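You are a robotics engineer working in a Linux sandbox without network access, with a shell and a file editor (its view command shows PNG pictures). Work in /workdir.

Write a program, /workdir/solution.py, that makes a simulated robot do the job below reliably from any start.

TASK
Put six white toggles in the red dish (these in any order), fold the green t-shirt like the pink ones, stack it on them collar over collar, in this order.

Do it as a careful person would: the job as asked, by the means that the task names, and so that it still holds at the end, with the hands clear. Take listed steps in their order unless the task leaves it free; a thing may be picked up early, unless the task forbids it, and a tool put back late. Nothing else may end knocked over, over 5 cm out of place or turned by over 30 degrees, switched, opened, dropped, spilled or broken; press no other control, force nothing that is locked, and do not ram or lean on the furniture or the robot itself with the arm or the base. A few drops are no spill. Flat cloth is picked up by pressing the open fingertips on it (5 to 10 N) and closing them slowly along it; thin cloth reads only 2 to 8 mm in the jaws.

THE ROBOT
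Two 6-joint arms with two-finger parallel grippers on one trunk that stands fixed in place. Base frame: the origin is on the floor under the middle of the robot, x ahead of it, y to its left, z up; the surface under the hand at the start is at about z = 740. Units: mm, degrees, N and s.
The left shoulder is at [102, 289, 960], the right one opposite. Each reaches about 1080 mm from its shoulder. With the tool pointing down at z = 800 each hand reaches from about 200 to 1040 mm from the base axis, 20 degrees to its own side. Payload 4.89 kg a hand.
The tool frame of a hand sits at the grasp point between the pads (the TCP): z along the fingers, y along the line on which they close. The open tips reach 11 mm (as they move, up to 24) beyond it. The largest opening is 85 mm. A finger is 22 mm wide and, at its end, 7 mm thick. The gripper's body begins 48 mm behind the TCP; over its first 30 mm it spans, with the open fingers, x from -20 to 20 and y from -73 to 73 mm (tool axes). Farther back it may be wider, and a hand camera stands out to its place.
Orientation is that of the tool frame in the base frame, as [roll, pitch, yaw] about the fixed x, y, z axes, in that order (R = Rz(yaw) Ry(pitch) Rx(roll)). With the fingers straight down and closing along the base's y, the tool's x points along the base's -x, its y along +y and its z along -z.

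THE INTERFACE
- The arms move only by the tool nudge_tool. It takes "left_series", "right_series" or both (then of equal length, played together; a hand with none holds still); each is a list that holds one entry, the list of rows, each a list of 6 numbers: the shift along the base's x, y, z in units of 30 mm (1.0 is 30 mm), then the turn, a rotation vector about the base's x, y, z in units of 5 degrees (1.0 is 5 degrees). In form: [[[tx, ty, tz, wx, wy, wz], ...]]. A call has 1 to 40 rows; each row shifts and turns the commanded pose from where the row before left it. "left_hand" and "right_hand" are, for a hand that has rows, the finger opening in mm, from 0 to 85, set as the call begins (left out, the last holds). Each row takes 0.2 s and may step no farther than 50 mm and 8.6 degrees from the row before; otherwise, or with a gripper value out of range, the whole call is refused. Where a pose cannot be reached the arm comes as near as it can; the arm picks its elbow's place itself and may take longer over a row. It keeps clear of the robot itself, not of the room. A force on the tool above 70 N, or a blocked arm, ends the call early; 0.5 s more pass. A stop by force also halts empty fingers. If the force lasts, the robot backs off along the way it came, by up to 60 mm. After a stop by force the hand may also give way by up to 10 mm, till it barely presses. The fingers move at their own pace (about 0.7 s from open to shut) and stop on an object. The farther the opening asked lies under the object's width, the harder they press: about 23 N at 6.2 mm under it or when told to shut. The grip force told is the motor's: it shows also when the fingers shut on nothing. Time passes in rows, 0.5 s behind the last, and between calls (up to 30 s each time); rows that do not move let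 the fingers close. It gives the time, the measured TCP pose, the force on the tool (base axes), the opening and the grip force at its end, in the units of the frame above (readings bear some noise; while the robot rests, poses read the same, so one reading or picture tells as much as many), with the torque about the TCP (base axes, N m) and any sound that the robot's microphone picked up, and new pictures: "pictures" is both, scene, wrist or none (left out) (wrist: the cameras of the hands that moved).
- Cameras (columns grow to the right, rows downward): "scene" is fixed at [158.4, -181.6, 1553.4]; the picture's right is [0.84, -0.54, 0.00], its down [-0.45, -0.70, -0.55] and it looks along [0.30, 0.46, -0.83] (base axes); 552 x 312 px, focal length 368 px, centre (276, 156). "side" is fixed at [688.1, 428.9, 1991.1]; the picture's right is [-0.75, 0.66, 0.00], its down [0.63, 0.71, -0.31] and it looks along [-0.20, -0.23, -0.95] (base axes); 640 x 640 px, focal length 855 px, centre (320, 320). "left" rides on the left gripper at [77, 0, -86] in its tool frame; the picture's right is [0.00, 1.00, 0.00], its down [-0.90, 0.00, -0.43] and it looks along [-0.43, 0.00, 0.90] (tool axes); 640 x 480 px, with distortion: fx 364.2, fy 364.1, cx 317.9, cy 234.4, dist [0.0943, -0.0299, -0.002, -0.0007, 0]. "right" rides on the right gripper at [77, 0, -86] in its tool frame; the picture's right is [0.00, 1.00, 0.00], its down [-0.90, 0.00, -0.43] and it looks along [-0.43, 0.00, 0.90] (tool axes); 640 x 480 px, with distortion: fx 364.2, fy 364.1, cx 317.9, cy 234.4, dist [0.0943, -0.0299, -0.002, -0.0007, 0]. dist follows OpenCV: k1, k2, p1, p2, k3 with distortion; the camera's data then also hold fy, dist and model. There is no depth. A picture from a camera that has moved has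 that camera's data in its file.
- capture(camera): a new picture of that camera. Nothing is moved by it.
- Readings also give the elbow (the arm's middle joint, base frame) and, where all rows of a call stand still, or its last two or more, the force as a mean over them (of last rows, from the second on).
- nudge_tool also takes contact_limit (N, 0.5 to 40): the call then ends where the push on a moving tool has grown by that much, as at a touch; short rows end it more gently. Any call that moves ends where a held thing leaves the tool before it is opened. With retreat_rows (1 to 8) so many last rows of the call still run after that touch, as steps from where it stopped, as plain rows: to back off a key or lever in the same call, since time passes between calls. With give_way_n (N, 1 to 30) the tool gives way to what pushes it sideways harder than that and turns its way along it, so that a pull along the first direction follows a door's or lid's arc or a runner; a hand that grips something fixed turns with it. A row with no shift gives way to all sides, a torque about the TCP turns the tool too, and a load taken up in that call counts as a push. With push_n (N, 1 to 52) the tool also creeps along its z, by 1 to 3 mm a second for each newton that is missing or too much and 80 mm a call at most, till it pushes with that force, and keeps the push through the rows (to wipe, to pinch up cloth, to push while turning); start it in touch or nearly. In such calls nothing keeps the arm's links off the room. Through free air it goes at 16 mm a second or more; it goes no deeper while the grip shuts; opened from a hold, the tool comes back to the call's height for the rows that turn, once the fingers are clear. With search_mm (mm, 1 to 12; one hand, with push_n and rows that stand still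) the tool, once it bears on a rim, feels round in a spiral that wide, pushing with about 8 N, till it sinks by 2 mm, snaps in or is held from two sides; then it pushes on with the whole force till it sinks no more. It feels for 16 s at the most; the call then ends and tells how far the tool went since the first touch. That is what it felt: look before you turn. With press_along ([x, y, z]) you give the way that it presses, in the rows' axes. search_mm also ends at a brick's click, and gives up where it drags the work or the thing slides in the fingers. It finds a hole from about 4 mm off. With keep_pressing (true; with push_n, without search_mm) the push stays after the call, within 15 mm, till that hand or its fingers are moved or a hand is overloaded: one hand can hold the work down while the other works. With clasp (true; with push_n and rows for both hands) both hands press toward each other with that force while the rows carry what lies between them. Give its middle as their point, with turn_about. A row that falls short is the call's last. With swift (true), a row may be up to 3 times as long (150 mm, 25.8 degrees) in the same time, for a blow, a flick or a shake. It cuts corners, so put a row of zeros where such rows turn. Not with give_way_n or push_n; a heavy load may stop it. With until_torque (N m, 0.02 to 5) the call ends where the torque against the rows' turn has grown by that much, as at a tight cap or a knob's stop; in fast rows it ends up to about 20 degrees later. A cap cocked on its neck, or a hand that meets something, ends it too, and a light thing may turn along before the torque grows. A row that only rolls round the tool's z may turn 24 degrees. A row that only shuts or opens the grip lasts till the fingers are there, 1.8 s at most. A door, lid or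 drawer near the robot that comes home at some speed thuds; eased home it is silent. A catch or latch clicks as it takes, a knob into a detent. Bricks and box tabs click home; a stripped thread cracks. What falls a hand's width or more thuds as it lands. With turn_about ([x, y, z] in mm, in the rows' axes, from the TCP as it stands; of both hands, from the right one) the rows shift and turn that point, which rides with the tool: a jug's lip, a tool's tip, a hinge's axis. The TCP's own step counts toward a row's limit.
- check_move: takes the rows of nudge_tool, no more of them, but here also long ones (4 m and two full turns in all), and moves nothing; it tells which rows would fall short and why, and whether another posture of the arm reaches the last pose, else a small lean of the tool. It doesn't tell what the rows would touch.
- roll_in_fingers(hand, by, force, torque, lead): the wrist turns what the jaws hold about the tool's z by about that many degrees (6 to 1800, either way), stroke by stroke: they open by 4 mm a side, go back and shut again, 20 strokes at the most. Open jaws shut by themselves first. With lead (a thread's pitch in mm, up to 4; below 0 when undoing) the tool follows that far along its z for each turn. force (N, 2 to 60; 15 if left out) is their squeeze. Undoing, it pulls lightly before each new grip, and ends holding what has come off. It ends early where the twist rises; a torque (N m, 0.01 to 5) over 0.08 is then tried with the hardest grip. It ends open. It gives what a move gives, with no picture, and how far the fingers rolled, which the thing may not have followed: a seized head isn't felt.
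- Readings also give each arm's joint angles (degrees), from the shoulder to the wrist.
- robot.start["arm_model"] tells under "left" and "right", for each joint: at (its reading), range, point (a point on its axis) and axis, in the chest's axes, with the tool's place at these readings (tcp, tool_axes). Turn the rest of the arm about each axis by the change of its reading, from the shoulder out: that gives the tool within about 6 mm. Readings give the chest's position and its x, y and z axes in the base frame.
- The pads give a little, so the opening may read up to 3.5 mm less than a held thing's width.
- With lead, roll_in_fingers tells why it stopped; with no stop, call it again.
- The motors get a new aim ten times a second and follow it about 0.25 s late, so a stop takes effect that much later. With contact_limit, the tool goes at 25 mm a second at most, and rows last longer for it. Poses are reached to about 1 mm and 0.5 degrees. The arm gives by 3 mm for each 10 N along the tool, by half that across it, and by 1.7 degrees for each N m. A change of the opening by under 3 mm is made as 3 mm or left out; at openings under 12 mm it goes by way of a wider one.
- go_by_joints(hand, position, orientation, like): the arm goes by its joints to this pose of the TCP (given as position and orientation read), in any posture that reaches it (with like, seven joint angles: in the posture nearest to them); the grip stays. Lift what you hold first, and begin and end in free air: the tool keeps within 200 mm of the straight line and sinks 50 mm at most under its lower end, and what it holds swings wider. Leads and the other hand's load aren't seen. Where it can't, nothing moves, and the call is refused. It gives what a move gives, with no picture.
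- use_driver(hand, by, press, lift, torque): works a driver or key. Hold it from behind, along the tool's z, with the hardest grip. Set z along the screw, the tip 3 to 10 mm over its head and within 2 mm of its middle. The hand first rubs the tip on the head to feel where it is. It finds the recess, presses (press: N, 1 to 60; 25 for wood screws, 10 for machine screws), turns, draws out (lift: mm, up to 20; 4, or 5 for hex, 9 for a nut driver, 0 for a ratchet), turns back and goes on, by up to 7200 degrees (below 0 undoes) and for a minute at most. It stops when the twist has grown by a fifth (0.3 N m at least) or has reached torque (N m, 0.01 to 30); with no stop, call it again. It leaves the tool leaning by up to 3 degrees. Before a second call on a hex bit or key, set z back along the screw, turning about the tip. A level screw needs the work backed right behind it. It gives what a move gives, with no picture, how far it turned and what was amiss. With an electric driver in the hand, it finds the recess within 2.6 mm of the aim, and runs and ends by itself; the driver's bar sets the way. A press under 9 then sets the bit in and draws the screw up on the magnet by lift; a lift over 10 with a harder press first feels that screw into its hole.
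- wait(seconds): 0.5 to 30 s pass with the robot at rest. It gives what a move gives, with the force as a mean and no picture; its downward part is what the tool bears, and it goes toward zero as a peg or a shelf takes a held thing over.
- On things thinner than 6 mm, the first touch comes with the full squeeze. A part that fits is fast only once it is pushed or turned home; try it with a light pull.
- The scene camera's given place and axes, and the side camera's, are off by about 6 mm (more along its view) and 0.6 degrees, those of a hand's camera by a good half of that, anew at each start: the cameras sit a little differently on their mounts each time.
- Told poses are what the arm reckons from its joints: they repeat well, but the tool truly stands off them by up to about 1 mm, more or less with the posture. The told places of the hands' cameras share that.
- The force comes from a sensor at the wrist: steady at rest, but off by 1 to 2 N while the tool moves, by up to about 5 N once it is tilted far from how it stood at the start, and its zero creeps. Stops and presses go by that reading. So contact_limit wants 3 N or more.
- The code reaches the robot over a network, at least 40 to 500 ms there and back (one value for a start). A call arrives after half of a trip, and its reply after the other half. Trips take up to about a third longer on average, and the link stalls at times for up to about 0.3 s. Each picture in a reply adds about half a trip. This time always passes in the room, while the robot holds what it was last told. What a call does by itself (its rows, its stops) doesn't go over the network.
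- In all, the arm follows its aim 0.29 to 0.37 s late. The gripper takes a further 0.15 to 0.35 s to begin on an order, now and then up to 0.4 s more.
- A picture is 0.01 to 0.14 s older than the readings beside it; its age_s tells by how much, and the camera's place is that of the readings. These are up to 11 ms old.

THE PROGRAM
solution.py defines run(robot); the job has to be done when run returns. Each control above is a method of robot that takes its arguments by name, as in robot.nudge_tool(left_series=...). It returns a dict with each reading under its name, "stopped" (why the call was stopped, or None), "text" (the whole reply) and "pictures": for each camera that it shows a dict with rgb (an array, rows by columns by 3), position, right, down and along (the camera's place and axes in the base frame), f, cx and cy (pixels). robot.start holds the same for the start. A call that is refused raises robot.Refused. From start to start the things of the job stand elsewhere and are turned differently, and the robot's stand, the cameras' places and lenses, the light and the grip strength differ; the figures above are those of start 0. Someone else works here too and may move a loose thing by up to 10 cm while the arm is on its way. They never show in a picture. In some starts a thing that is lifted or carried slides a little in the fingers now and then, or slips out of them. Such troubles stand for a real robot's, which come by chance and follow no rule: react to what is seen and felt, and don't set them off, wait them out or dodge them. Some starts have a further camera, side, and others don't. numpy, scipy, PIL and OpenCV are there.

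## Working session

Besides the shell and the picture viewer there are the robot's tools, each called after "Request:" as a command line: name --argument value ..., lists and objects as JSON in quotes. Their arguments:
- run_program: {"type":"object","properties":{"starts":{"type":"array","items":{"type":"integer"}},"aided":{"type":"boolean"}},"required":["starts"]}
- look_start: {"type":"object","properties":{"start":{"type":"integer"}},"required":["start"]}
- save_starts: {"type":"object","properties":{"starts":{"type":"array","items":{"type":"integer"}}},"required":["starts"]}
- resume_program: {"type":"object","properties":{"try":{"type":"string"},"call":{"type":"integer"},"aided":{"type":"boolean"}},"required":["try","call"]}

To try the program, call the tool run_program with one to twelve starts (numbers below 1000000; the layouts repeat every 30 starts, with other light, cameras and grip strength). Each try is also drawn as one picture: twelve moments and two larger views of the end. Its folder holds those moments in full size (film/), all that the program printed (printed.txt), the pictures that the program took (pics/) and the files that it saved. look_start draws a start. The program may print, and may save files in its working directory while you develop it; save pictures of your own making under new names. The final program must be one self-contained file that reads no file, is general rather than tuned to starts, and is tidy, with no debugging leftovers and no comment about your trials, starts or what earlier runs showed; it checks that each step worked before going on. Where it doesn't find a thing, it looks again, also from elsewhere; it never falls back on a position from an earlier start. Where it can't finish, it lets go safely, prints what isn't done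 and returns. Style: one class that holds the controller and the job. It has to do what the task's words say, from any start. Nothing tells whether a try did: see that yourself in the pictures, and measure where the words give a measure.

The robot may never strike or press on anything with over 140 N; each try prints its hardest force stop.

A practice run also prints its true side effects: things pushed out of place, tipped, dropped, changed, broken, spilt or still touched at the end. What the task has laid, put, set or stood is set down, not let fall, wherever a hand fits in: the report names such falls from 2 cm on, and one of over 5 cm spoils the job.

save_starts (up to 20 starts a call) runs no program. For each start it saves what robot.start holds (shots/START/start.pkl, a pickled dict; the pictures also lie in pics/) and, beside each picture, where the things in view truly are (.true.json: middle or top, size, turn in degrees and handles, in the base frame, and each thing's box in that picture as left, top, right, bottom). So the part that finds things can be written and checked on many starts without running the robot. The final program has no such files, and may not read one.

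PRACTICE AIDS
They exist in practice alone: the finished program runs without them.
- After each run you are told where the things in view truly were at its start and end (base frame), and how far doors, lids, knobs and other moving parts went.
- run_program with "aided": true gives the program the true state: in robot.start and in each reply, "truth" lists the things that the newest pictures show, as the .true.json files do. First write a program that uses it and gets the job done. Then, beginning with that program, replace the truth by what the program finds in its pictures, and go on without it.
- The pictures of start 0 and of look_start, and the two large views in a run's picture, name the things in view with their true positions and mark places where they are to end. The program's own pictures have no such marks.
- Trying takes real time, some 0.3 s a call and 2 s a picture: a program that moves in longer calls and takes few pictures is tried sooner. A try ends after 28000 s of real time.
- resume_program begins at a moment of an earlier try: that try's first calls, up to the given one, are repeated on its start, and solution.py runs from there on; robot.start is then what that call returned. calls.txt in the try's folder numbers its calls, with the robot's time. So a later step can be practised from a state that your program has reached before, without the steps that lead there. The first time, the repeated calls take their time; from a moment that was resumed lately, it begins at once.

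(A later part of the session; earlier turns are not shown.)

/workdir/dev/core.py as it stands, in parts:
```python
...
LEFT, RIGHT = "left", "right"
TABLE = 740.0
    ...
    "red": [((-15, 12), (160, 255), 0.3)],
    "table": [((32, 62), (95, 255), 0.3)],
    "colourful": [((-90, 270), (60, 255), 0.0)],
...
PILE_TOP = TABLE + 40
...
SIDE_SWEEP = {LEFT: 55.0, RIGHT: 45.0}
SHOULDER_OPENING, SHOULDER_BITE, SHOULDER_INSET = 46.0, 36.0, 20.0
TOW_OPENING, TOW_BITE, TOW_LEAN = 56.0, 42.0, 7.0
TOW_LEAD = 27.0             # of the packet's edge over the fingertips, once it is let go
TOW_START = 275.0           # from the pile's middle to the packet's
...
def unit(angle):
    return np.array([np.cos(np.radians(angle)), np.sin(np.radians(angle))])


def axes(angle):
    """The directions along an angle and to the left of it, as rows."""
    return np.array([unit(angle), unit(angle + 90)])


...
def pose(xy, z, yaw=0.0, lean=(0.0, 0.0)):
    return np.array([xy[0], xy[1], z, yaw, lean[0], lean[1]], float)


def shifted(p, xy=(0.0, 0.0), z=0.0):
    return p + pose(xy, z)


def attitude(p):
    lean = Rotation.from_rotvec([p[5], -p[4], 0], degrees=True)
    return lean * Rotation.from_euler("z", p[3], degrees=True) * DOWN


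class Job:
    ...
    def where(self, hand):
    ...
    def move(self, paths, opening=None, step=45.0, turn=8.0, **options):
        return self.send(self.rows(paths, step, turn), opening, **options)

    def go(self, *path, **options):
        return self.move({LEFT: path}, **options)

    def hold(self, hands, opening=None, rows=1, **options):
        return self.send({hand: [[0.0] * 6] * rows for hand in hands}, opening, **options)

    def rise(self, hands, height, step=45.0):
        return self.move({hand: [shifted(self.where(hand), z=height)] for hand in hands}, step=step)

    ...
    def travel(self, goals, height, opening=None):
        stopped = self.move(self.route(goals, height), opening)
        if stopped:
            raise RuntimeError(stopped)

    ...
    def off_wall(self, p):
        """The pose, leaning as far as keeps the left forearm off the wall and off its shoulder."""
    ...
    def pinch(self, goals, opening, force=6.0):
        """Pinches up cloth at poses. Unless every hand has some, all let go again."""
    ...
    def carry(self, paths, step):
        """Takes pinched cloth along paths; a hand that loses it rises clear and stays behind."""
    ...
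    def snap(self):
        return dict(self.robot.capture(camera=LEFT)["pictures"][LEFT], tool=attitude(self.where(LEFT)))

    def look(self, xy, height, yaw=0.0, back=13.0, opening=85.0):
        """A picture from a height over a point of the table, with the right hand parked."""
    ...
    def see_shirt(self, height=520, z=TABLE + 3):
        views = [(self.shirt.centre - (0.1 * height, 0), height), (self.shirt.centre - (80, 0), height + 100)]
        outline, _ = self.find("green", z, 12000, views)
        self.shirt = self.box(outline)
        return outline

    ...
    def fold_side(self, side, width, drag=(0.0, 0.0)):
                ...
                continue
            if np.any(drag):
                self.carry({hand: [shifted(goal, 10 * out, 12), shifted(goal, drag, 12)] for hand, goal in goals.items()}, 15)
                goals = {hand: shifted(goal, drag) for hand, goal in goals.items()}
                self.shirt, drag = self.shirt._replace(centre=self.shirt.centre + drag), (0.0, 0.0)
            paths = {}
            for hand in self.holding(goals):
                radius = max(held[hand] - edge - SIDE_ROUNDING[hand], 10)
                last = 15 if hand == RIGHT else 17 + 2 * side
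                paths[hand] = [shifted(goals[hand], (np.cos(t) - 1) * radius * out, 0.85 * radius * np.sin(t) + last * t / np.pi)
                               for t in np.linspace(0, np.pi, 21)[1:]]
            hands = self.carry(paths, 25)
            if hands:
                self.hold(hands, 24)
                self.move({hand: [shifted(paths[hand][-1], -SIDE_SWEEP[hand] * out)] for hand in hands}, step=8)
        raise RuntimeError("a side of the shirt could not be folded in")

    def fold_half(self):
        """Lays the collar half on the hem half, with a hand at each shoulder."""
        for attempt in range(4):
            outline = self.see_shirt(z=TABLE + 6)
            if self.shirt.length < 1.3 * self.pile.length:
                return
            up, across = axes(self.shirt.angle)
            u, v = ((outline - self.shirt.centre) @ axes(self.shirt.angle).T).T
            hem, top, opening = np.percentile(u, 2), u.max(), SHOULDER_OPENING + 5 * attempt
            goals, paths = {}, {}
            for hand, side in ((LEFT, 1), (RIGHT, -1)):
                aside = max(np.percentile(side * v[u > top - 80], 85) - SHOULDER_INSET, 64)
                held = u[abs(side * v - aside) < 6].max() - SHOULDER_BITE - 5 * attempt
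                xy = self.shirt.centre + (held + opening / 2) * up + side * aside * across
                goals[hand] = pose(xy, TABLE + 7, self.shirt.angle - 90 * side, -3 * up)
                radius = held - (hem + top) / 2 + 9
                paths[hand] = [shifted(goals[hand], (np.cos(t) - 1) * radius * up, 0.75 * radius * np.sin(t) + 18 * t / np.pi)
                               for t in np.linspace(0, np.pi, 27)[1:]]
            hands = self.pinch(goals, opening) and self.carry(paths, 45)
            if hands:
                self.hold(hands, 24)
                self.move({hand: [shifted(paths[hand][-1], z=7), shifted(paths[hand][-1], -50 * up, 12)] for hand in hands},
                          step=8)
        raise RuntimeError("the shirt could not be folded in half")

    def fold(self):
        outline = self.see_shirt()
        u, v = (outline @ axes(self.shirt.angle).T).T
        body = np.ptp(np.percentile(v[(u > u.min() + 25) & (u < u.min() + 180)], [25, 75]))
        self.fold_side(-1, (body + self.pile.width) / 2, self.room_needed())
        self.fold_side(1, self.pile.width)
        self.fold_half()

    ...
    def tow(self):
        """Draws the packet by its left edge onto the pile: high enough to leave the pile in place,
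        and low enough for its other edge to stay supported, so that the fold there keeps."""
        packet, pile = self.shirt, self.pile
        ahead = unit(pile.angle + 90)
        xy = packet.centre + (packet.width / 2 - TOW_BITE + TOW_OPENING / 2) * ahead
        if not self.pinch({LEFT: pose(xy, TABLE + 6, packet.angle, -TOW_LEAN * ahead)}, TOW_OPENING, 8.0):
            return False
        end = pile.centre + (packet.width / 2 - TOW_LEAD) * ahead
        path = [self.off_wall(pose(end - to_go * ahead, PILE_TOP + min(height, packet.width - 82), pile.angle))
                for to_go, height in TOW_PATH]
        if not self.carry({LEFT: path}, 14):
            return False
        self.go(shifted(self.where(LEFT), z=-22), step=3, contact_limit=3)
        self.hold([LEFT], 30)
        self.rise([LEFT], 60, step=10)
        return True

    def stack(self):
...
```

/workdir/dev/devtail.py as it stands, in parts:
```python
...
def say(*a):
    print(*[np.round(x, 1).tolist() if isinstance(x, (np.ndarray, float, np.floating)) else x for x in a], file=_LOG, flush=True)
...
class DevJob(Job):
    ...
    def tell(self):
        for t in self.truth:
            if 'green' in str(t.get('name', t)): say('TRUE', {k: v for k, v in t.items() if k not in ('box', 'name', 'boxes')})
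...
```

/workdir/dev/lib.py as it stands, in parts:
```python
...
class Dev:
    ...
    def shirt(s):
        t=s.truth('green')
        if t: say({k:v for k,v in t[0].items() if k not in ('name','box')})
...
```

View /tmp/m1.png

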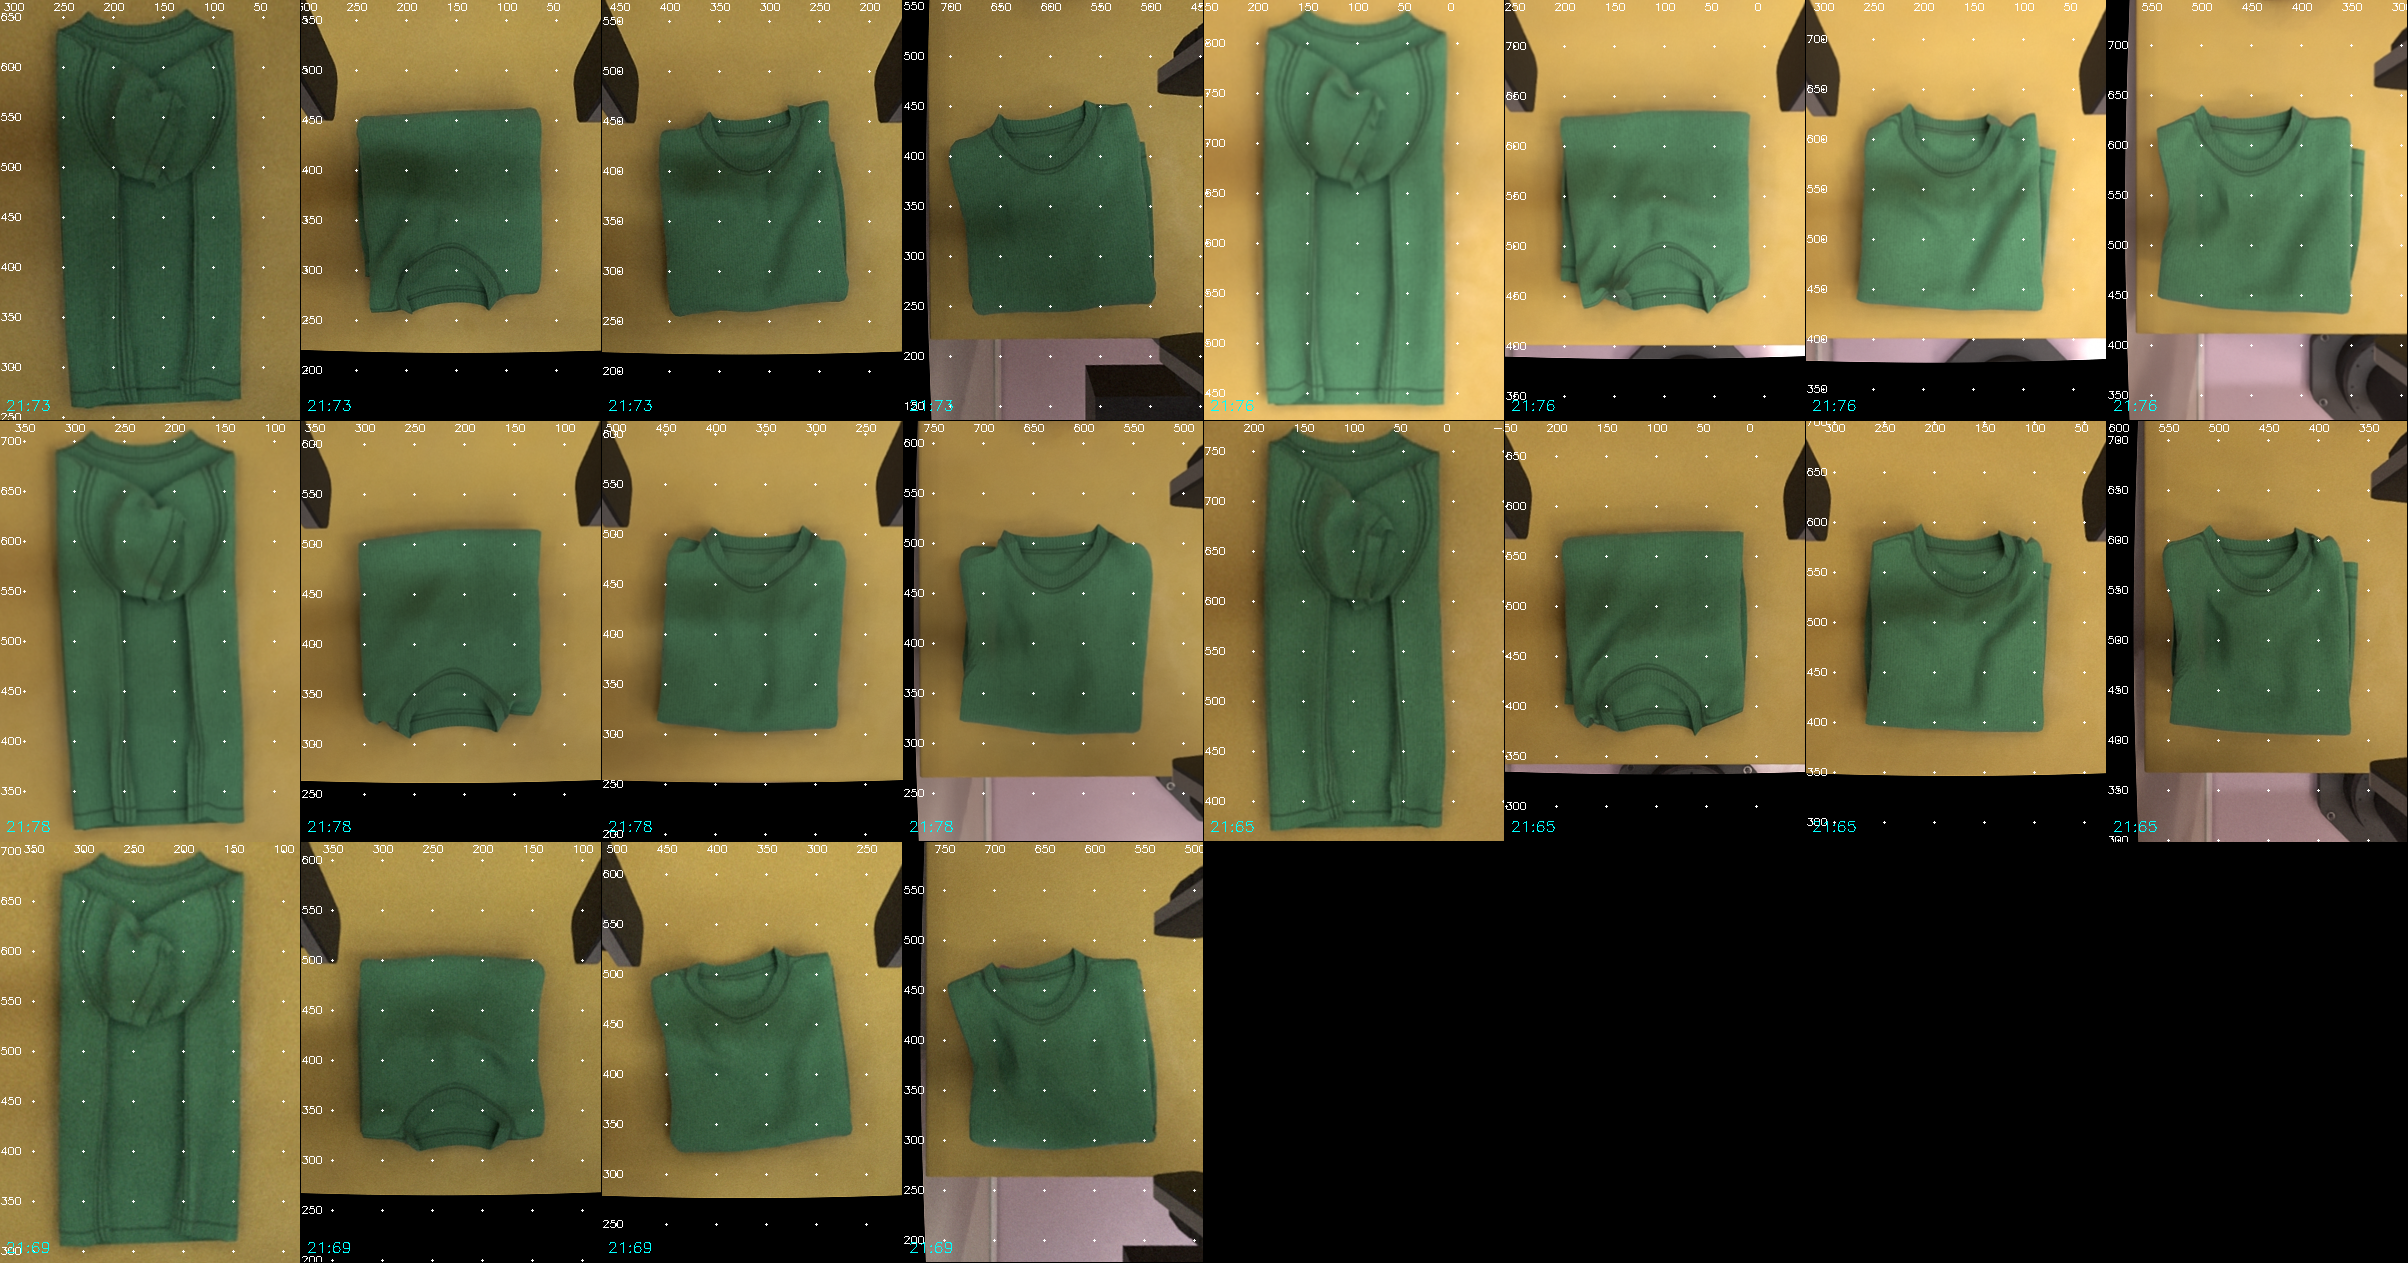

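```bash
cd /workdir/dev && grep -l -iE "leaves|left the|slip" ../runs/*/log.txt; python - <<'E'
s=open('core.py').read()
def rep(a,b,n=1):
    global s
    assert s.count(a)==n,(a,s.count(a))
    s=s.replace(a,b)
rep('"table": [((32, 62), (95, 255), 0.3)]','"table": [((32, 62), (95, 255), 0.55)]')
a=s.index('    def fold_half(self):'); b=s.index('    def fold(self):')
s=s[:a]+'''    def hem_shift(self, expected):
        """How far the middle of the hem, seen past the raised shoulders, lies from where it is expected."""
        outlines = self.outlines(self.snap(), "green", TABLE + 8, 3000)
        if not outlines:
            return np.zeros(2)
        frame = axes(self.shirt.angle)
        u, v = ((outlines[0] - expected) @ frame.T).T
        end = u < u.min() + 25
        shift = np.array([np.median(u[end]), np.percentile(v[end], [3, 97]).mean()])
        return shift @ frame if np.ptp(v[end]) > 0.8 * self.pile.width and abs(shift).max() < 40 else np.zeros(2)

    def fold_half(self):
        """Lays the collar half on the hem half, with a hand at each shoulder."""
        for attempt in range(4):
            outline = self.see_shirt(z=TABLE + 6)
            if self.shirt.length < 1.3 * self.pile.length:
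                return
            up, across = axes(self.shirt.angle)
            u, v = outline @ up, outline @ across
            sides = np.percentile(v[u > u.max() - 80], [15, 85])
            middle, aside = sides.mean(), max(np.ptp(sides) / 2 - SHOULDER_INSET, 64)
            opening = SHOULDER_OPENING + 5 * attempt
            hem = np.percentile(u, 2) + opening / 2         # the closing fingers draw the shirt along
            goals, arcs = {}, {}
            for hand, side in ((LEFT, 1), (RIGHT, -1)):
                held = u[abs(v - middle - side * aside) < 6].max() - SHOULDER_BITE - 5 * attempt
                goals[hand] = pose((held + opening / 2) * up + (middle + side * aside) * across, TABLE + 7,
                                   self.shirt.angle - 90 * side, -3 * up)
                radius = (held + opening / 2 - (hem + u.max() - held + SHOULDER_SPRING)) / 2
                arcs[hand] = arc(goals[hand], -up, radius, 0.75, 18, 26)
            hands = self.pinch(goals, opening) and self.carry({hand: arcs[hand][:17] for hand in arcs}, 45)
            if not hands:
                continue
            shift = self.hem_shift(hem * up + middle * across)
            paths = {hand: [shifted(p, shift * min(i / 6, 1)) for i, p in enumerate(arcs[hand][17:], 1)] for hand in hands}
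            hands = self.carry(paths, 45)
            if hands:
                self.hold(hands, 24)
                self.move({hand: [shifted(paths[hand][-1], z=7), shifted(paths[hand][-1], -50 * up, 12)] for hand in hands},
                          step=8)
        raise RuntimeError("the shirt could not be folded in half")

'''+s[b:]
rep('''                last = 15 if hand == RIGHT else 17 + 2 * side
                paths[hand] = [shifted(goals[hand], (np.cos(t) - 1) * radius * out, 0.85 * radius * np.sin(t) + last * t / np.pi)
                               for t in np.linspace(0, np.pi, 21)[1:]]
''','''                paths[hand] = arc(goals[hand], -out, radius, 0.85, 15 if hand == RIGHT else 17 + 2 * side, 20)
''')
rep('''def attitude(p):''','''def arc(p, way, radius, flatness, rise, steps):
    """Poses on a flattened half circle from a pose, over and along a way, that ends a little higher."""
    return [shifted(p, (1 - np.cos(t)) * radius * way, flatness * radius * np.sin(t) + rise * t / np.pi)
            for t in np.linspace(0, np.pi, steps + 1)[1:]]


def attitude(p):''')
rep('''SHOULDER_OPENING, SHOULDER_BITE, SHOULDER_INSET = 46.0, 36.0, 20.0
''','''SHOULDER_OPENING, SHOULDER_BITE, SHOULDER_INSET = 46.0, 36.0, 20.0
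SHOULDER_SPRING = 8.0       # the shoulders are let go that much short, for the neck to lie on the hem
''')
open('core.py','w').write(s)
E
grep -n "capture" ../runs/021_start76/calls.txt | tail -16 | tr '\n' ';'; echo; grep -E "SURVEY" ../runs/021_start76/log.txt;  grep -n -E "^SHIRT" ../runs/021_start76/log.txt; grep -B1 -E "^SHIRT" ../runs/021_start76/log.txt | cut -c1-60 | tail -18;  grep -n "capture" ../runs/021_start69/calls.txt | tail -16 | tr '\n' ';'; grep -E "SURVEY" ../runs/021_start69/log.txt; grep -B1 -E "^SHIRT" ../runs/021_start69/log.txt | cut -c1-60 | tail -18
```

```text
112:112 229.0 s capture;120:120 252.7 s capture;122:122 255.4 s capture;127:127 268.2 s capture;129:129 272.4 s capture;131:131 274.7 s capture;132:132 275.2 s capture;134:134 277.6 s capture;135:135 278.1 s capture;137:137 280.6 s capture;141:141 289.6 s capture;143:143 294.0 s capture;145:145 298.4 s capture;153:153 322.7 s capture;155:155 327.0 s capture;164:164 352.1 s capture;
SURVEY [-0.06, 2.45, 3.51, -0.24, 0.2, -0.03] 583.8 [[638.5, 104.9], 0.0, 392.2, 451.8] [[866.2, 429.5], -45.0, 128.5, 158.6] [[541.1, 440.4], -4.0, 186.7, 175.8]
90:SHIRT [[635.1, 110.0], 0.0, 387.8, 446.6] area 124451
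94:SHIRT [[635.0, 110.1], 0.0, 387.7, 445.6] area 124414
104:SHIRT [[634.4, 155.3], -1.0, 385.7, 312.6] area 94824
107:SHIRT [[634.2, 155.2], -1.0, 384.8, 313.8] area 94987
116:SHIRT [[630.5, 107.6], -0.2, 386.1, 179.7] area 67020
119:SHIRT [[630.0, 108.5], -0.2, 383.7, 178.4] area 66250
137:SHIRT [[532.9, 114.4], 1.0, 193.7, 186.3] area 33600
142:SHIRT [[534.1, 113.8], 1.2, 194.3, 186.1] area 33574
153:SHIRT [[527.1, 171.2], -3.2, 194.3, 185.2] area 33280
--
  228.7 6 85.0  l [632.9, 155.7, 1135.5, 0.3, -12.9, -0.1] F
SHIRT [[634.2, 155.2], -1.0, 384.8, 313.8] area 94987
--
  252.3 16 85.0  l [632.6, 154.9, 1135.3, 0.0, -13.0, -0.4] 
SHIRT [[630.5, 107.6], -0.2, 386.1, 179.7] area 67020
--
  255.1 6 85.0  l [628.7, 107.3, 1135.5, 0.1, -13.2, 0.1] F 
SHIRT [[630.0, 108.5], -0.2, 383.7, 178.4] area 66250
--
  289.3 15 85.0  l [627.5, 108.5, 1135.8, -0.0, -13.2, 0.0] 
SHIRT [[532.9, 114.4], 1.0, 193.7, 186.3] area 33600
--
  298.0 14 85.0  l [550.7, 114.3, 945.2, -0.0, -13.1, 0.2] F
SHIRT [[534.1, 113.8], 1.2, 194.3, 186.1] area 33574
--
  326.7 14 85.0  l [540.0, 169.3, 945.4, 0.2, -13.1, 0.1] F 
SHIRT [[527.1, 171.2], -3.2, 194.3, 185.2] area 33280
156:156 361.2 s capture;165:165 385.7 s capture;167:167 388.0 s capture;172:172 402.6 s capture;174:174 406.2 s capture;176:176 408.1 s capture;177:177 408.3 s capture;179:179 410.2 s capture;180:180 410.4 s capture;182:182 412.5 s capture;186:186 420.7 s capture;188:188 424.6 s capture;190:190 428.4 s capture;198:198 451.5 s capture;200:200 455.4 s capture;210:210 480.6 s capture;SURVEY [-0.38, 3.33, -4.03, -0.0, -0.27, -0.03] 785.2 [[481.8, 306.7], 0.0, 388.9, 448.9] [[780.0, 549.7], 17.8, 159.0, 129.0] [[395.4, 636.9], 5.0, 187.4, 176.4]
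--
  361.1 6 85.0  l [506.7, 281.5, 1135.4, -0.1, -13.0, 0.0] F
SHIRT [[508.5, 280.0], 0.5, 390.8, 317.2] area 95223
--
  385.5 20 85.0  l [506.0, 280.5, 1135.9, 0.1, -12.9, -0.0] 
SHIRT [[503.7, 236.3], -0.2, 391.1, 183.6] area 69011
--
  387.8 6 85.0  l [502.1, 236.1, 1135.2, 0.1, -12.9, 0.1] F 
SHIRT [[503.8, 237.0], -0.2, 389.7, 182.2] area 68090
--
  420.5 15 85.0  l [501.5, 237.1, 1135.2, -0.2, -13.1, -0.2]
SHIRT [[411.2, 235.6], 0.0, 194.4, 186.8] area 33831
--
  428.3 14 85.0  l [428.9, 234.8, 945.4, 0.1, -13.1, 0.2] F 
SHIRT [[411.6, 234.8], 0.2, 195.4, 186.6] area 33915
--
  455.2 14 85.0  l [438.5, 366.1, 945.0, -0.0, -13.0, 0.2] F
SHIRT [[425.6, 367.9], 7.2, 194.6, 185.1] area 33673
```

```bash
cd /workdir/dev && python - <<'E'
s=open('core.py').read()
def rep(a,b,n=1):
    global s
    assert s.count(a)==n,(a,s.count(a))
    s=s.replace(a,b)
rep('''        self.hold([LEFT], 30)
        self.rise([LEFT], 60, step=10)
        return True
''','''        self.let_down(ahead)
        return True

    def let_down(self, ahead):
        self.hold([LEFT], 30)
        self.rise([LEFT], 60, step=10)
''')
open('core.py','w').write(s)
E
cat > t1.py <<'E'
START = int(os.getcwd().split('start')[-1])
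class Watch(DevJob):
    def hem_shift(self, e):
        r = super().hem_shift(e); say('HEM', r); return r
    def let_down(self, ahead):
        self.at = self.where(LEFT)
        if START % 2:
            self.hold([LEFT], 24); self.go(self.off_wall(shifted(self.where(LEFT), 30 * ahead, 2)), step=5)
        else: self.hold([LEFT], 30)
        self.rise([LEFT], 60, step=10)
    def views(self):
        self.look(self.pile.centre, 260, -90); self.tell()
        p = pose(self.pile.centre + (150, -40), TABLE + 75, 180 - 180, (-38, 0)); p[3] = 0
    def do(self):
        super().do()
        self.views()
        if START % 2 == 0:
            ahead = unit(self.pile.angle + 90)
            p = self.off_wall(shifted(self.at, -5 * ahead)); p[2] = PILE_TOP + 45
            self.travel({LEFT: p}, PILE_TOP + 80, 0)
            self.go(shifted(p, z=-45), step=5, contact_limit=4); self.rise([LEFT], 60, step=15)
            self.views()
def run(robot):
    j = Watch(robot)
    try: j.do()
    except Exception as e: say('TROUBLE', traceback.format_exc()); print(e)
E
cat core.py devtail.py t1.py > ../solution.py; python -c "import ast;ast.parse(open('/workdir/solution.py').read())"
```

```text
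(no output)
```

Request:
run_program --starts '[92,93,94,97,102,101]' --aided true

```text
start 92: the program ran to its end; ended at 322 s after 164 calls; force stops 0; side effects: none; picture: runs/022_start92/film.png
truly, at the start (base frame, mm): white toggle middle [562.0, 283.0, 752.0], turned -105.0 degrees; red dish middle [785.0, 557.0, 757.0], turned -64.0 degrees; white toggle middle [416.0, 148.0, 752.0], turned -125.0 degrees; white toggle middle [494.0, 215.0, 752.0], turned -8.0 degrees; white toggle middle [545.0, 140.0, 752.0], turned -50.0 degrees; white toggle middle [405.0, 280.0, 752.0], turned -70.0 degrees; white toggle middle [614.0, 210.0, 752.0], turned -162.0 degrees; green t-shirt middle [545.0, 210.0, 742.0], its own corners (two of the hem, then the upper outer ends) [[340.0, 59.0, 742.0], [340.0, 361.0, 743.0], [646.0, 440.0, 743.0], [646.0, -20.0, 743.0]], the middle of its top edge [725.0, 210.0, 742.0], 100% lying open; folded pink t-shirt middle [452.0, 531.0, 770.0], turned -83.0 degrees; folded pink t-shirt middle [447.0, 527.0, 750.0], turned -86.0 degrees; brown mailer left inner wall middle [455.0, -101.0, 741.0], turned to 0.0 degrees (shut 90.0, open 0.0); brown mailer left wall top middle [455.0, -135.0, 741.0], turned to 0.0 degrees (shut 90.0, open 0.0); brown mailer left back ear middle [542.0, -180.0, 741.0], turned to 0.0 degrees (shut 90.0, open 0.0); brown mailer left outer wall middle [455.0, -170.0, 741.0], turned to -0.0 degrees (shut 90.0, open 0.0); brown mailer left lid wing middle [630.0, -190.0, 741.0], turned to 0.0 degrees (shut 90.0, open 0.0); brown mailer left front ear middle [368.0, -180.0, 741.0], turned to -0.0 degrees (shut 90.0, open 0.0)
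truly, at the end (base frame, mm): white toggle middle [832.0, 524.0, 753.0], turned -60.0 degrees; red dish middle [787.0, 554.0, 757.0], turned -64.0 degrees; white toggle middle [791.0, 602.0, 753.0], turned -58.0 degrees; white toggle middle [748.0, 580.0, 753.0], turned -60.0 degrees; white toggle middle [787.0, 506.0, 753.0], turned -63.0 degrees; white toggle middle [810.0, 566.0, 753.0], turned -61.0 degrees; white toggle middle [764.0, 544.0, 753.0], turned -63.0 degrees; green t-shirt middle [443.0, 529.0, 792.0], its own corners (two of the hem, then the upper outer ends) [[525.0, 599.0, 789.0], [538.0, 495.0, 791.0], [463.0, 570.0, 787.0], [467.0, 501.0, 791.0]], the middle of its top edge [536.0, 549.0, 790.0], 29% lying open; folded pink t-shirt middle [452.0, 531.0, 770.0], turned -83.0 degrees; folded pink t-shirt middle [447.0, 527.0, 750.0], turned -86.0 degrees; brown mailer middle [455.0, -290.0, 741.0], turned -90.0 degrees; brown mailer front wall middle [367.0, -290.0, 741.0], turned to 0.0 degrees (shut 90.0, open 0.0); brown mailer right front ear middle [368.0, -400.0, 741.0], turned to -0.0 degrees (shut 90.0, open 0.0); brown mailer right outer wall middle [455.0, -410.0, 741.0], turned to -0.0 degrees (shut 90.0, open 0.0); brown mailer right wall top middle [455.0, -445.0, 741.0], turned to 0.0 degrees (shut 90.0, open 0.0); brown mailer back wall middle [543.0, -290.0, 741.0], turned to -0.0 degrees (shut 90.0, open 0.0)
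truly, parts that move: brown mailer left inner wall turns from 90 (shut) to 0 (open) degrees: 0 at the start, 0 to 0 on the way, 0 at the end; brown mailer left wall top turns from 90 (shut) to 0 (open) degrees: 0 at the start, 0 to 0 on the way, 0 at the end; brown mailer left back ear turns from 90 (shut) to 0 (open) degrees: 0 at the start, 0 to 0 on the way, 0 at the end; brown mailer left outer wall turns from 90 (shut) to 0 (open) degrees: -0 at the start, -0 to -0 on the way, -0 at the end; brown mailer left lid wing turns from 90 (shut) to 0 (open) degrees: 0 at the start, 0 to 0 on the way, 0 at the end; brown mailer left front ear turns from 90 (shut) to 0 (open) degrees: -0 at the start, -0 to -0 on the way, -0 at the end; brown mailer front wall turns from 90 (shut) to 0 (open) degrees: 0 at the start, 0 to 0 on the way, 0 at the end; brown mailer right front ear turns from 90 (shut) to 0 (open) degrees: -0 at the start, -0 to -0 on the way, -0 at the end

start 93: the program ran to its end; ended at 338 s after 160 calls; force stops 0; side effects: none; picture: runs/022_start93/film.png
truly, at the start (base frame, mm): white toggle middle [404.0, 224.0, 752.0], turned -78.0 degrees; red dish middle [765.0, 396.0, 757.0], turned -88.0 degrees; white toggle middle [547.0, 90.0, 752.0], turned -48.0 degrees; white toggle middle [555.0, 235.0, 752.0], turned -105.0 degrees; white toggle middle [410.0, 104.0, 752.0], turned -120.0 degrees; white toggle middle [615.0, 160.0, 752.0], turned -160.0 degrees; white toggle middle [485.0, 165.0, 752.0], turned -10.0 degrees; green t-shirt middle [545.0, 160.0, 742.0], its own corners (two of the hem, then the upper outer ends) [[340.0, 9.0, 742.0], [340.0, 311.0, 743.0], [646.0, 390.0, 743.0], [646.0, -70.0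, 743.0]], the middle of its top edge [725.0, 160.0, 742.0], 100% lying open; brown mailer left inner wall middle [455.0, -151.0, 741.0], turned to 0.0 degrees (shut 90.0, open 0.0); folded pink t-shirt middle [455.0, 498.0, 770.0], turned -93.0 degrees; brown mailer left wall top middle [455.0, -185.0, 741.0], turned to 0.0 degrees (shut 90.0, open 0.0); brown mailer left back ear middle [542.0, -230.0, 741.0], turned to 0.0 degrees (shut 90.0, open 0.0); folded pink t-shirt middle [449.0, 491.0, 750.0], turned -95.0 degrees; brown mailer left outer wall middle [455.0, -220.0, 741.0], turned to -0.0 degrees (shut 90.0, open 0.0); brown mailer left lid wing middle [630.0, -240.0, 741.0], turned to 0.0 degrees (shut 90.0, open 0.0); brown mailer left front ear middle [368.0, -230.0, 741.0], turned to -0.0 degrees (shut 90.0, open 0.0)
truly, at the end (base frame, mm): white toggle middle [788.0, 444.0, 753.0], turned -92.0 degrees; red dish middle [765.0, 397.0, 757.0], turned -88.0 degrees; white toggle middle [740.0, 443.0, 753.0], turned -92.0 degrees; white toggle middle [740.0, 351.0, 753.0], turned -85.0 degrees; white toggle middle [791.0, 405.0, 753.0], turned -92.0 degrees; white toggle middle [740.0, 397.0, 753.0], turned -88.0 degrees; white toggle middle [790.0, 359.0, 753.0], turned -89.0 degrees; green t-shirt middle [445.0, 527.0, 791.0], its own corners (two of the hem, then the upper outer ends) [[533.0, 579.0, 791.0], [529.0, 463.0, 791.0], [469.0, 558.0, 786.0], [466.0, 495.0, 791.0]], the middle of its top edge [543.0, 532.0, 789.0], 30% lying open; folded pink t-shirt middle [456.0, 521.0, 770.0], turned -93.0 degrees; folded pink t-shirt middle [450.0, 514.0, 750.0], turned -95.0 degrees; brown mailer middle [455.0, -340.0, 741.0], turned -90.0 degrees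; brown mailer front wall middle [367.0, -340.0, 741.0], turned to 0.0 degrees (shut 90.0, open 0.0); brown mailer left front ear middle [368.0, -230.0, 741.0], turned to -0.0 degrees (shut 90.0, open 0.0); brown mailer left outer wall middle [455.0, -220.0, 741.0], turned to -0.0 degrees (shut 90.0, open 0.0); brown mailer back wall middle [543.0, -340.0, 741.0], turned to -0.0 degrees (shut 90.0, open 0.0); brown mailer right front ear middle [368.0, -450.0, 741.0], turned to -0.0 degrees (shut 90.0, open 0.0)
truly, parts that move: brown mailer left inner wall turns from 90 (shut) to 0 (open) degrees: 0 at the start, 0 to 0 on the way, 0 at the end; brown mailer left wall top turns from 90 (shut) to 0 (open) degrees: 0 at the start, 0 to 0 on the way, 0 at the end; brown mailer left back ear turns from 90 (shut) to 0 (open) degrees: 0 at the start, 0 to 0 on the way, 0 at the end; brown mailer left outer wall turns from 90 (shut) to 0 (open) degrees: -0 at the start, -0 to -0 on the way, -0 at the end; brown mailer left lid wing turns from 90 (shut) to 0 (open) degrees: 0 at the start, 0 to 0 on the way, 0 at the end; brown mailer left front ear turns from 90 (shut) to 0 (open) degrees: -0 at the start, -0 to -0 on the way, -0 at the end; brown mailer front wall turns from 90 (shut) to 0 (open) degrees: 0 at the start, 0 to 0 on the way, 0 at the end; brown mailer back wall turns from 90 (shut) to 0 (open) degrees: -0 at the start, -0 to -0 on the way, -0 at the end

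start 94: the program ran to its end; ended at 377 s after 167 calls; force stops 1, the hardest at 70 N; side effects: none; picture: runs/022_start94/film.png
truly, at the start (base frame, mm): white toggle middle [304.0, 187.0, 752.0], turned -76.0 degrees; red dish middle [610.0, 442.0, 757.0], turned 20.0 degrees; white toggle middle [315.0, 50.0, 752.0], turned -125.0 degrees; white toggle middle [445.0, 40.0, 752.0], turned -50.0 degrees; white toggle middle [385.0, 115.0, 752.0], turned -10.0 degrees; white toggle middle [458.0, 183.0, 752.0], turned -97.0 degrees; white toggle middle [515.0, 110.0, 752.0], turned -160.0 degrees; green t-shirt middle [445.0, 110.0, 742.0], its own corners (two of the hem, then the upper outer ends) [[240.0, -41.0, 742.0], [240.0, 261.0, 743.0], [546.0, 340.0, 743.0], [546.0, -120.0, 743.0]], the middle of its top edge [625.0, 110.0, 742.0], 100% lying open; folded pink t-shirt middle [365.0, 433.0, 770.0], turned -82.0 degrees; folded pink t-shirt middle [361.0, 429.0, 750.0], turned -85.0 degrees; brown mailer left lid wing middle [530.0, -290.0, 741.0], turned to 0.0 degrees (shut 90.0, open 0.0); brown mailer left inner wall middle [355.0, -201.0, 741.0], turned to 0.0 degrees (shut 90.0, open 0.0); brown mailer left back ear middle [442.0, -280.0, 741.0], turned to 0.0 degrees (shut 90.0, open 0.0); brown mailer left wall top middle [355.0, -235.0, 741.0], turned to 0.0 degrees (shut 90.0, open 0.0)
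truly, at the end (base frame, mm): white toggle middle [661.0, 434.0, 753.0], turned 21.0 degrees; red dish middle [610.0, 442.0, 757.0], turned 20.0 degrees; white toggle middle [643.0, 481.0, 753.0], turned 21.0 degrees; white toggle middle [575.0, 405.0, 753.0], turned 17.0 degrees; white toggle middle [619.0, 419.0, 753.0], turned 19.0 degrees; white toggle middle [606.0, 467.0, 753.0], turned 19.0 degrees; white toggle middle [566.0, 453.0, 753.0], turned 19.0 degrees; green t-shirt middle [359.0, 438.0, 791.0], its own corners (two of the hem, then the upper outer ends) [[447.0, 507.0, 790.0], [460.0, 412.0, 791.0], [366.0, 465.0, 785.0], [392.0, 417.0, 792.0]], the middle of its top edge [448.0, 456.0, 787.0], 30% lying open; folded pink t-shirt middle [365.0, 433.0, 770.0], turned -82.0 degrees; folded pink t-shirt middle [361.0, 429.0, 750.0], turned -85.0 degrees; brown mailer left back ear middle [442.0, -280.0, 741.0], turned to 0.0 degrees (shut 90.0, open 0.0); brown mailer back wall middle [443.0, -390.0, 741.0], turned to -0.0 degrees (shut 90.0, open 0.0); brown mailer left outer wall middle [355.0, -270.0, 741.0], turned to -0.0 degrees (shut 90.0, open 0.0); brown mailer middle [355.0, -390.0, 741.0], turned -90.0 degrees; brown mailer left wall top middle [355.0, -235.0, 741.0], turned to 0.0 degrees (shut 90.0, open 0.0); brown mailer left lid wing middle [530.0, -290.0, 741.0], turned to 0.0 degrees (shut 90.0, open 0.0)
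truly, parts that move: brown mailer left lid wing turns from 90 (shut) to 0 (open) degrees: 0 at the start, 0 to 0 on the way, 0 at the end; brown mailer left inner wall turns from 90 (shut) to 0 (open) degrees: 0 at the start, 0 to 0 on the way, 0 at the end; brown mailer left back ear turns from 90 (shut) to 0 (open) degrees: 0 at the start, 0 to 0 on the way, 0 at the end; brown mailer left wall top turns from 90 (shut) to 0 (open) degrees: 0 at the start, 0 to 0 on the way, 0 at the end; brown mailer back wall turns from 90 (shut) to 0 (open) degrees: -0 at the start, -0 to -0 on the way, -0 at the end; brown mailer left outer wall turns from 90 (shut) to 0 (open) degrees: -0 at the start, -0 to -0 on the way, -0 at the end; brown mailer lid turns from 90 (shut) to 0 (open) degrees: -0 at the start, -0 to -0 on the way, -0 at the end; brown mailer left front ear turns from 90 (shut) to 0 (open) degrees: -0 at the start, -0 to -0 on the way, -0 at the end

start 97: the program ran to its end; ended at 348 s after 165 calls; force stops 0; side effects: none; picture: runs/022_start97/film.png
truly, at the start (base frame, mm): white toggle middle [615.0, 160.0, 752.0], turned -160.0 degrees; red dish middle [838.0, 427.0, 757.0], turned -1.0 degrees; white toggle middle [545.0, 90.0, 752.0], turned -50.0 degrees; white toggle middle [415.0, 100.0, 752.0], turned -125.0 degrees; white toggle middle [405.0, 230.0, 752.0], turned -70.0 degrees; white toggle middle [485.0, 165.0, 752.0], turned -10.0 degrees; white toggle middle [555.0, 235.0, 752.0], turned -105.0 degrees; green t-shirt middle [545.0, 160.0, 742.0], its own corners (two of the hem, then the upper outer ends) [[340.0, 9.0, 742.0], [340.0, 311.0, 743.0], [646.0, 390.0, 743.0], [646.0, -70.0, 743.0]],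 the middle of its top edge [725.0, 160.0, 742.0], 100% lying open; folded pink t-shirt middle [479.0, 503.0, 770.0], turned -81.0 degrees; folded pink t-shirt middle [475.0, 499.0, 750.0], turned -84.0 degrees; brown mailer left inner wall middle [455.0, -151.0, 741.0], turned to 0.0 degrees (shut 90.0, open 0.0); brown mailer left wall top middle [455.0, -185.0, 741.0], turned to 0.0 degrees (shut 90.0, open 0.0); brown mailer left back ear middle [542.0, -230.0, 741.0], turned to 0.0 degrees (shut 90.0, open 0.0); brown mailer left outer wall middle [455.0, -220.0, 741.0], turned to -0.0 degrees (shut 90.0, open 0.0); brown mailer left lid wing middle [630.0, -240.0, 741.0], turned to 0.0 degrees (shut 90.0, open 0.0); brown mailer left front ear middle [368.0, -230.0, 741.0], turned to -0.0 degrees (shut 90.0, open 0.0)
truly, at the end (base frame, mm): white toggle middle [794.0, 405.0, 753.0], turned -5.0 degrees; red dish middle [839.0, 427.0, 757.0], turned -1.0 degrees; white toggle middle [885.0, 453.0, 753.0], turned 1.0 degrees; white toggle middle [833.0, 405.0, 753.0], turned -5.0 degrees; white toggle middle [844.0, 453.0, 753.0], turned 0.0 degrees; white toggle middle [879.0, 403.0, 753.0], turned 0.0 degrees; white toggle middle [801.0, 452.0, 753.0], turned -2.0 degrees; green t-shirt middle [467.0, 526.0, 792.0], its own corners (two of the hem, then the upper outer ends) [[549.0, 608.0, 795.0], [558.0, 494.0, 792.0], [487.0, 559.0, 786.0], [494.0, 497.0, 792.0]], the middle of its top edge [557.0, 545.0, 789.0], 30% lying open; folded pink t-shirt middle [475.0, 527.0, 770.0], turned -82.0 degrees; folded pink t-shirt middle [471.0, 522.0, 750.0], turned -84.0 degrees; brown mailer middle [455.0, -340.0, 741.0], turned -90.0 degrees; brown mailer front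 wall middle [367.0, -340.0, 741.0], turned to 0.0 degrees (shut 90.0, open 0.0); brown mailer left front ear middle [368.0, -230.0, 741.0], turned to -0.0 degrees (shut 90.0, open 0.0); brown mailer left outer wall middle [455.0, -220.0, 741.0], turned to -0.0 degrees (shut 90.0, open 0.0); brown mailer back wall middle [543.0, -340.0, 741.0], turned to -0.0 degrees (shut 90.0, open 0.0); brown mailer right front ear middle [368.0, -450.0, 741.0], turned to -0.0 degrees (shut 90.0, open 0.0)
truly, parts that move: brown mailer left inner wall turns from 90 (shut) to 0 (open) degrees: 0 at the start, 0 to 0 on the way, 0 at the end; brown mailer left wall top turns from 90 (shut) to 0 (open) degrees: 0 at the start, 0 to 0 on the way, 0 at the end; brown mailer left back ear turns from 90 (shut) to 0 (open) degrees: 0 at the start, 0 to 0 on the way, 0 at the end; brown mailer left outer wall turns from 90 (shut) to 0 (open) degrees: -0 at the start, -0 to -0 on the way, -0 at the end; brown mailer left lid wing turns from 90 (shut) to 0 (open) degrees: 0 at the start, 0 to 0 on the way, 0 at the end; brown mailer left front ear turns from 90 (shut) to 0 (open) degrees: -0 at the start, -0 to -0 on the way, -0 at the end; brown mailer front wall turns from 90 (shut) to 0 (open) degrees: 0 at the start, 0 to 0 on the way, 0 at the end; brown mailer back wall turns from 90 (shut) to 0 (open) degrees: -0 at the start, -0 to -0 on the way, -0 at the end

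start 102: the program ran to its end; ended at 437 s after 190 calls; force stops 0; side effects: none; picture: runs/022_start102/film.png
truly, at the start (base frame, mm): white toggle middle [415.0, 441.0, 749.0], turned -66.0 degrees; red dish middle [699.0, 635.0, 757.0], turned 167.0 degrees; white toggle middle [495.0, 190.0, 752.0], turned -50.0 degrees; white toggle middle [505.0, 335.0, 752.0], turned -105.0 degrees; white toggle middle [365.0, 200.0, 752.0], turned -125.0 degrees; white toggle middle [565.0, 260.0, 752.0], turned -160.0 degrees; white toggle middle [440.0, 266.0, 752.0], turned -3.0 degrees; green t-shirt middle [495.0, 260.0, 742.0], its own corners (two of the hem, then the upper outer ends) [[290.0, 109.0, 742.0], [290.0, 411.0, 743.0], [596.0, 490.0, 743.0], [596.0, 30.0, 743.0]], the middle of its top edge [675.0, 260.0, 742.0], 100% lying open; brown mailer left inner wall middle [405.0, -51.0, 741.0], turned to 0.0 degrees (shut 90.0, open 0.0); brown mailer left wall top middle [405.0, -85.0, 741.0], turned to 0.0 degrees (shut 90.0, open 0.0); brown mailer left outer wall middle [405.0, -120.0, 741.0], turned to -0.0 degrees (shut 90.0, open 0.0); brown mailer left back ear middle [492.0, -130.0, 741.0], turned to 0.0 degrees (shut 90.0, open 0.0); folded pink t-shirt middle [391.0, 604.0, 770.0], turned -86.0 degrees; brown mailer left lid wing middle [580.0, -140.0, 741.0], turned to 0.0 degrees (shut 90.0, open 0.0); folded pink t-shirt middle [387.0, 597.0, 750.0], turned -89.0 degrees; brown mailer left front ear middle [318.0, -130.0, 741.0], turned to -0.0 degrees (shut 90.0, open 0.0)
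truly, at the end (base frame, mm): white toggle middle [653.0, 618.0, 753.0], turned -14.0 degrees; red dish middle [701.0, 634.0, 757.0], turned 167.0 degrees; white toggle middle [665.0, 668.0, 753.0], turned -11.0 degrees; white toggle middle [737.0, 601.0, 753.0], turned -13.0 degrees; white toggle middle [753.0, 655.0, 753.0], turned -8.0 degrees; white toggle middle [694.0, 609.0, 753.0], turned -13.0 degrees; white toggle middle [706.0, 657.0, 753.0], turned 77.0 degrees; green t-shirt middle [381.0, 602.0, 792.0], its own corners (two of the hem, then the upper outer ends) [[470.0, 646.0, 791.0], [471.0, 569.0, 790.0], [398.0, 646.0, 790.0], [404.0, 571.0, 793.0]], the middle of its top edge [472.0, 617.0, 788.0], 28% lying open; folded pink t-shirt middle [391.0, 604.0, 770.0], turned -86.0 degrees; folded pink t-shirt middle [387.0, 597.0, 750.0], turned -89.0 degrees; brown mailer right outer wall middle [405.0, -360.0, 741.0], turned to -0.0 degrees (shut 90.0, open 0.0); brown mailer right wall top middle [405.0, -395.0, 741.0], turned to 0.0 degrees (shut 90.0, open 0.0); brown mailer right back ear middle [492.0, -350.0, 741.0], turned to 0.0 degrees (shut 90.0, open 0.0); brown mailer middle [405.0, -240.0, 741.0], turned -90.0 degrees; brown mailer right inner wall middle [405.0, -429.0, 741.0], turned to 0.0 degrees (shut 90.0, open 0.0); brown mailer right front ear middle [318.0, -350.0, 741.0], turned to -0.0 degrees (shut 90.0, open 0.0)
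truly, parts that move: brown mailer left inner wall turns from 90 (shut) to 0 (open) degrees: 0 at the start, 0 to 0 on the way, 0 at the end; brown mailer left wall top turns from 90 (shut) to 0 (open) degrees: 0 at the start, 0 to 0 on the way, 0 at the end; brown mailer left outer wall turns from 90 (shut) to 0 (open) degrees: -0 at the start, -0 to -0 on the way, -0 at the end; brown mailer left back ear turns from 90 (shut) to 0 (open) degrees: 0 at the start, 0 to 0 on the way, 0 at the end; brown mailer left lid wing turns from 90 (shut) to 0 (open) degrees: 0 at the start, 0 to 0 on the way, 0 at the end; brown mailer left front ear turns from 90 (shut) to 0 (open) degrees: -0 at the start, -0 to -0 on the way, -0 at the end; brown mailer right outer wall turns from 90 (shut) to 0 (open) degrees: -0 at the start, -0 to -0 on the way, -0 at the end; brown mailer right wall top turns from 90 (shut) to 0 (open) degrees: 0 at the start, 0 to 0 on the way, 0 at the end

start 101: the program ran to its end; ended at 335 s after 170 calls; force stops 0; side effects: none; picture: runs/022_start101/film.png
truly, at the start (base frame, mm): white toggle middle [565.0, 310.0, 752.0], turned -160.0 degrees; red dish middle [643.0, 664.0, 757.0], turned -84.0 degrees; white toggle middle [505.0, 385.0, 752.0], turned -105.0 degrees; white toggle middle [435.0, 315.0, 752.0], turned -10.0 degrees; white toggle middle [495.0, 240.0, 752.0], turned -50.0 degrees; white toggle middle [355.0, 254.0, 752.0], turned -123.0 degrees; white toggle middle [355.0, 379.0, 752.0], turned -66.0 degrees; green t-shirt middle [495.0, 310.0, 742.0], its own corners (two of the hem, then the upper outer ends) [[290.0, 159.0, 742.0], [290.0, 461.0, 743.0], [596.0, 540.0, 743.0], [596.0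, 80.0, 743.0]], the middle of its top edge [675.0, 310.0, 742.0], 100% lying open; folded pink t-shirt middle [393.0, 631.0, 770.0], turned -93.0 degrees; folded pink t-shirt middle [386.0, 624.0, 750.0], turned -95.0 degrees; brown mailer left lid wing middle [580.0, -90.0, 741.0], turned to 0.0 degrees (shut 90.0, open 0.0); brown mailer left back ear middle [492.0, -80.0, 741.0], turned to 0.0 degrees (shut 90.0, open 0.0); brown mailer left inner wall middle [405.0, -1.0, 741.0], turned to 0.0 degrees (shut 90.0, open 0.0); brown mailer left wall top middle [405.0, -35.0, 741.0], turned to 0.0 degrees (shut 90.0, open 0.0); brown mailer left outer wall middle [405.0, -70.0, 741.0], turned to -0.0 degrees (shut 90.0, open 0.0); brown mailer lid middle [579.0, -190.0, 741.0], turned to -0.0 degrees (shut 90.0, open 0.0)
truly, at the end (base frame, mm): white toggle middle [624.0, 617.0, 753.0], turned -83.0 degrees; red dish middle [643.0, 663.0, 757.0], turned -84.0 degrees; white toggle middle [662.0, 710.0, 753.0], turned -85.0 degrees; white toggle middle [674.0, 620.0, 753.0], turned -80.0 degrees; white toggle middle [669.0, 665.0, 753.0], turned -82.0 degrees; white toggle middle [619.0, 658.0, 753.0], turned -83.0 degrees; white toggle middle [611.0, 702.0, 753.0], turned -82.0 degrees; green t-shirt middle [384.0, 634.0, 792.0], its own corners (two of the hem, then the upper outer ends) [[476.0, 679.0, 790.0], [471.0, 588.0, 790.0], [413.0, 664.0, 785.0], [417.0, 614.0, 791.0]], the middle of its top edge [476.0, 637.0, 789.0], 29% lying open; folded pink t-shirt middle [393.0, 631.0, 770.0], turned -93.0 degrees; folded pink t-shirt middle [386.0, 624.0, 750.0], turned -95.0 degrees; brown mailer right wall top middle [405.0, -345.0, 741.0], turned to 0.0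 degrees (shut 90.0, open 0.0); brown mailer right outer wall middle [405.0, -310.0, 741.0], turned to -0.0 degrees (shut 90.0, open 0.0); brown mailer right inner wall middle [405.0, -379.0, 741.0], turned to 0.0 degrees (shut 90.0, open 0.0); brown mailer right back ear middle [492.0, -300.0, 741.0], turned to 0.0 degrees (shut 90.0, open 0.0); brown mailer right front ear middle [318.0, -300.0, 741.0], turned to -0.0 degrees (shut 90.0, open 0.0); red lock pack middle [455.0, -480.0, 748.0], turned -93.0 degrees
truly, parts that move: brown mailer left lid wing turns from 90 (shut) to 0 (open) degrees: 0 at the start, 0 to 0 on the way, 0 at the end; brown mailer left back ear turns from 90 (shut) to 0 (open) degrees: 0 at the start, 0 to 0 on the way, 0 at the end; brown mailer left inner wall turns from 90 (shut) to 0 (open) degrees: 0 at the start, 0 to 0 on the way, 0 at the end; brown mailer left wall top turns from 90 (shut) to 0 (open) degrees: 0 at the start, 0 to 0 on the way, 0 at the end; brown mailer left outer wall turns from 90 (shut) to 0 (open) degrees: -0 at the start, -0 to -0 on the way, -0 at the end; brown mailer lid turns from 90 (shut) to 0 (open) degrees: -0 at the start, -0 to -0 on the way, -0 at the end; brown mailer back wall turns from 90 (shut) to 0 (open) degrees: -0 at the start, -0 to -0 on the way, -0 at the end; brown mailer right lid wing turns from 90 (shut) to 0 (open) degrees: 0 at the start, 0 to 0 on the way, 0 at the end
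```

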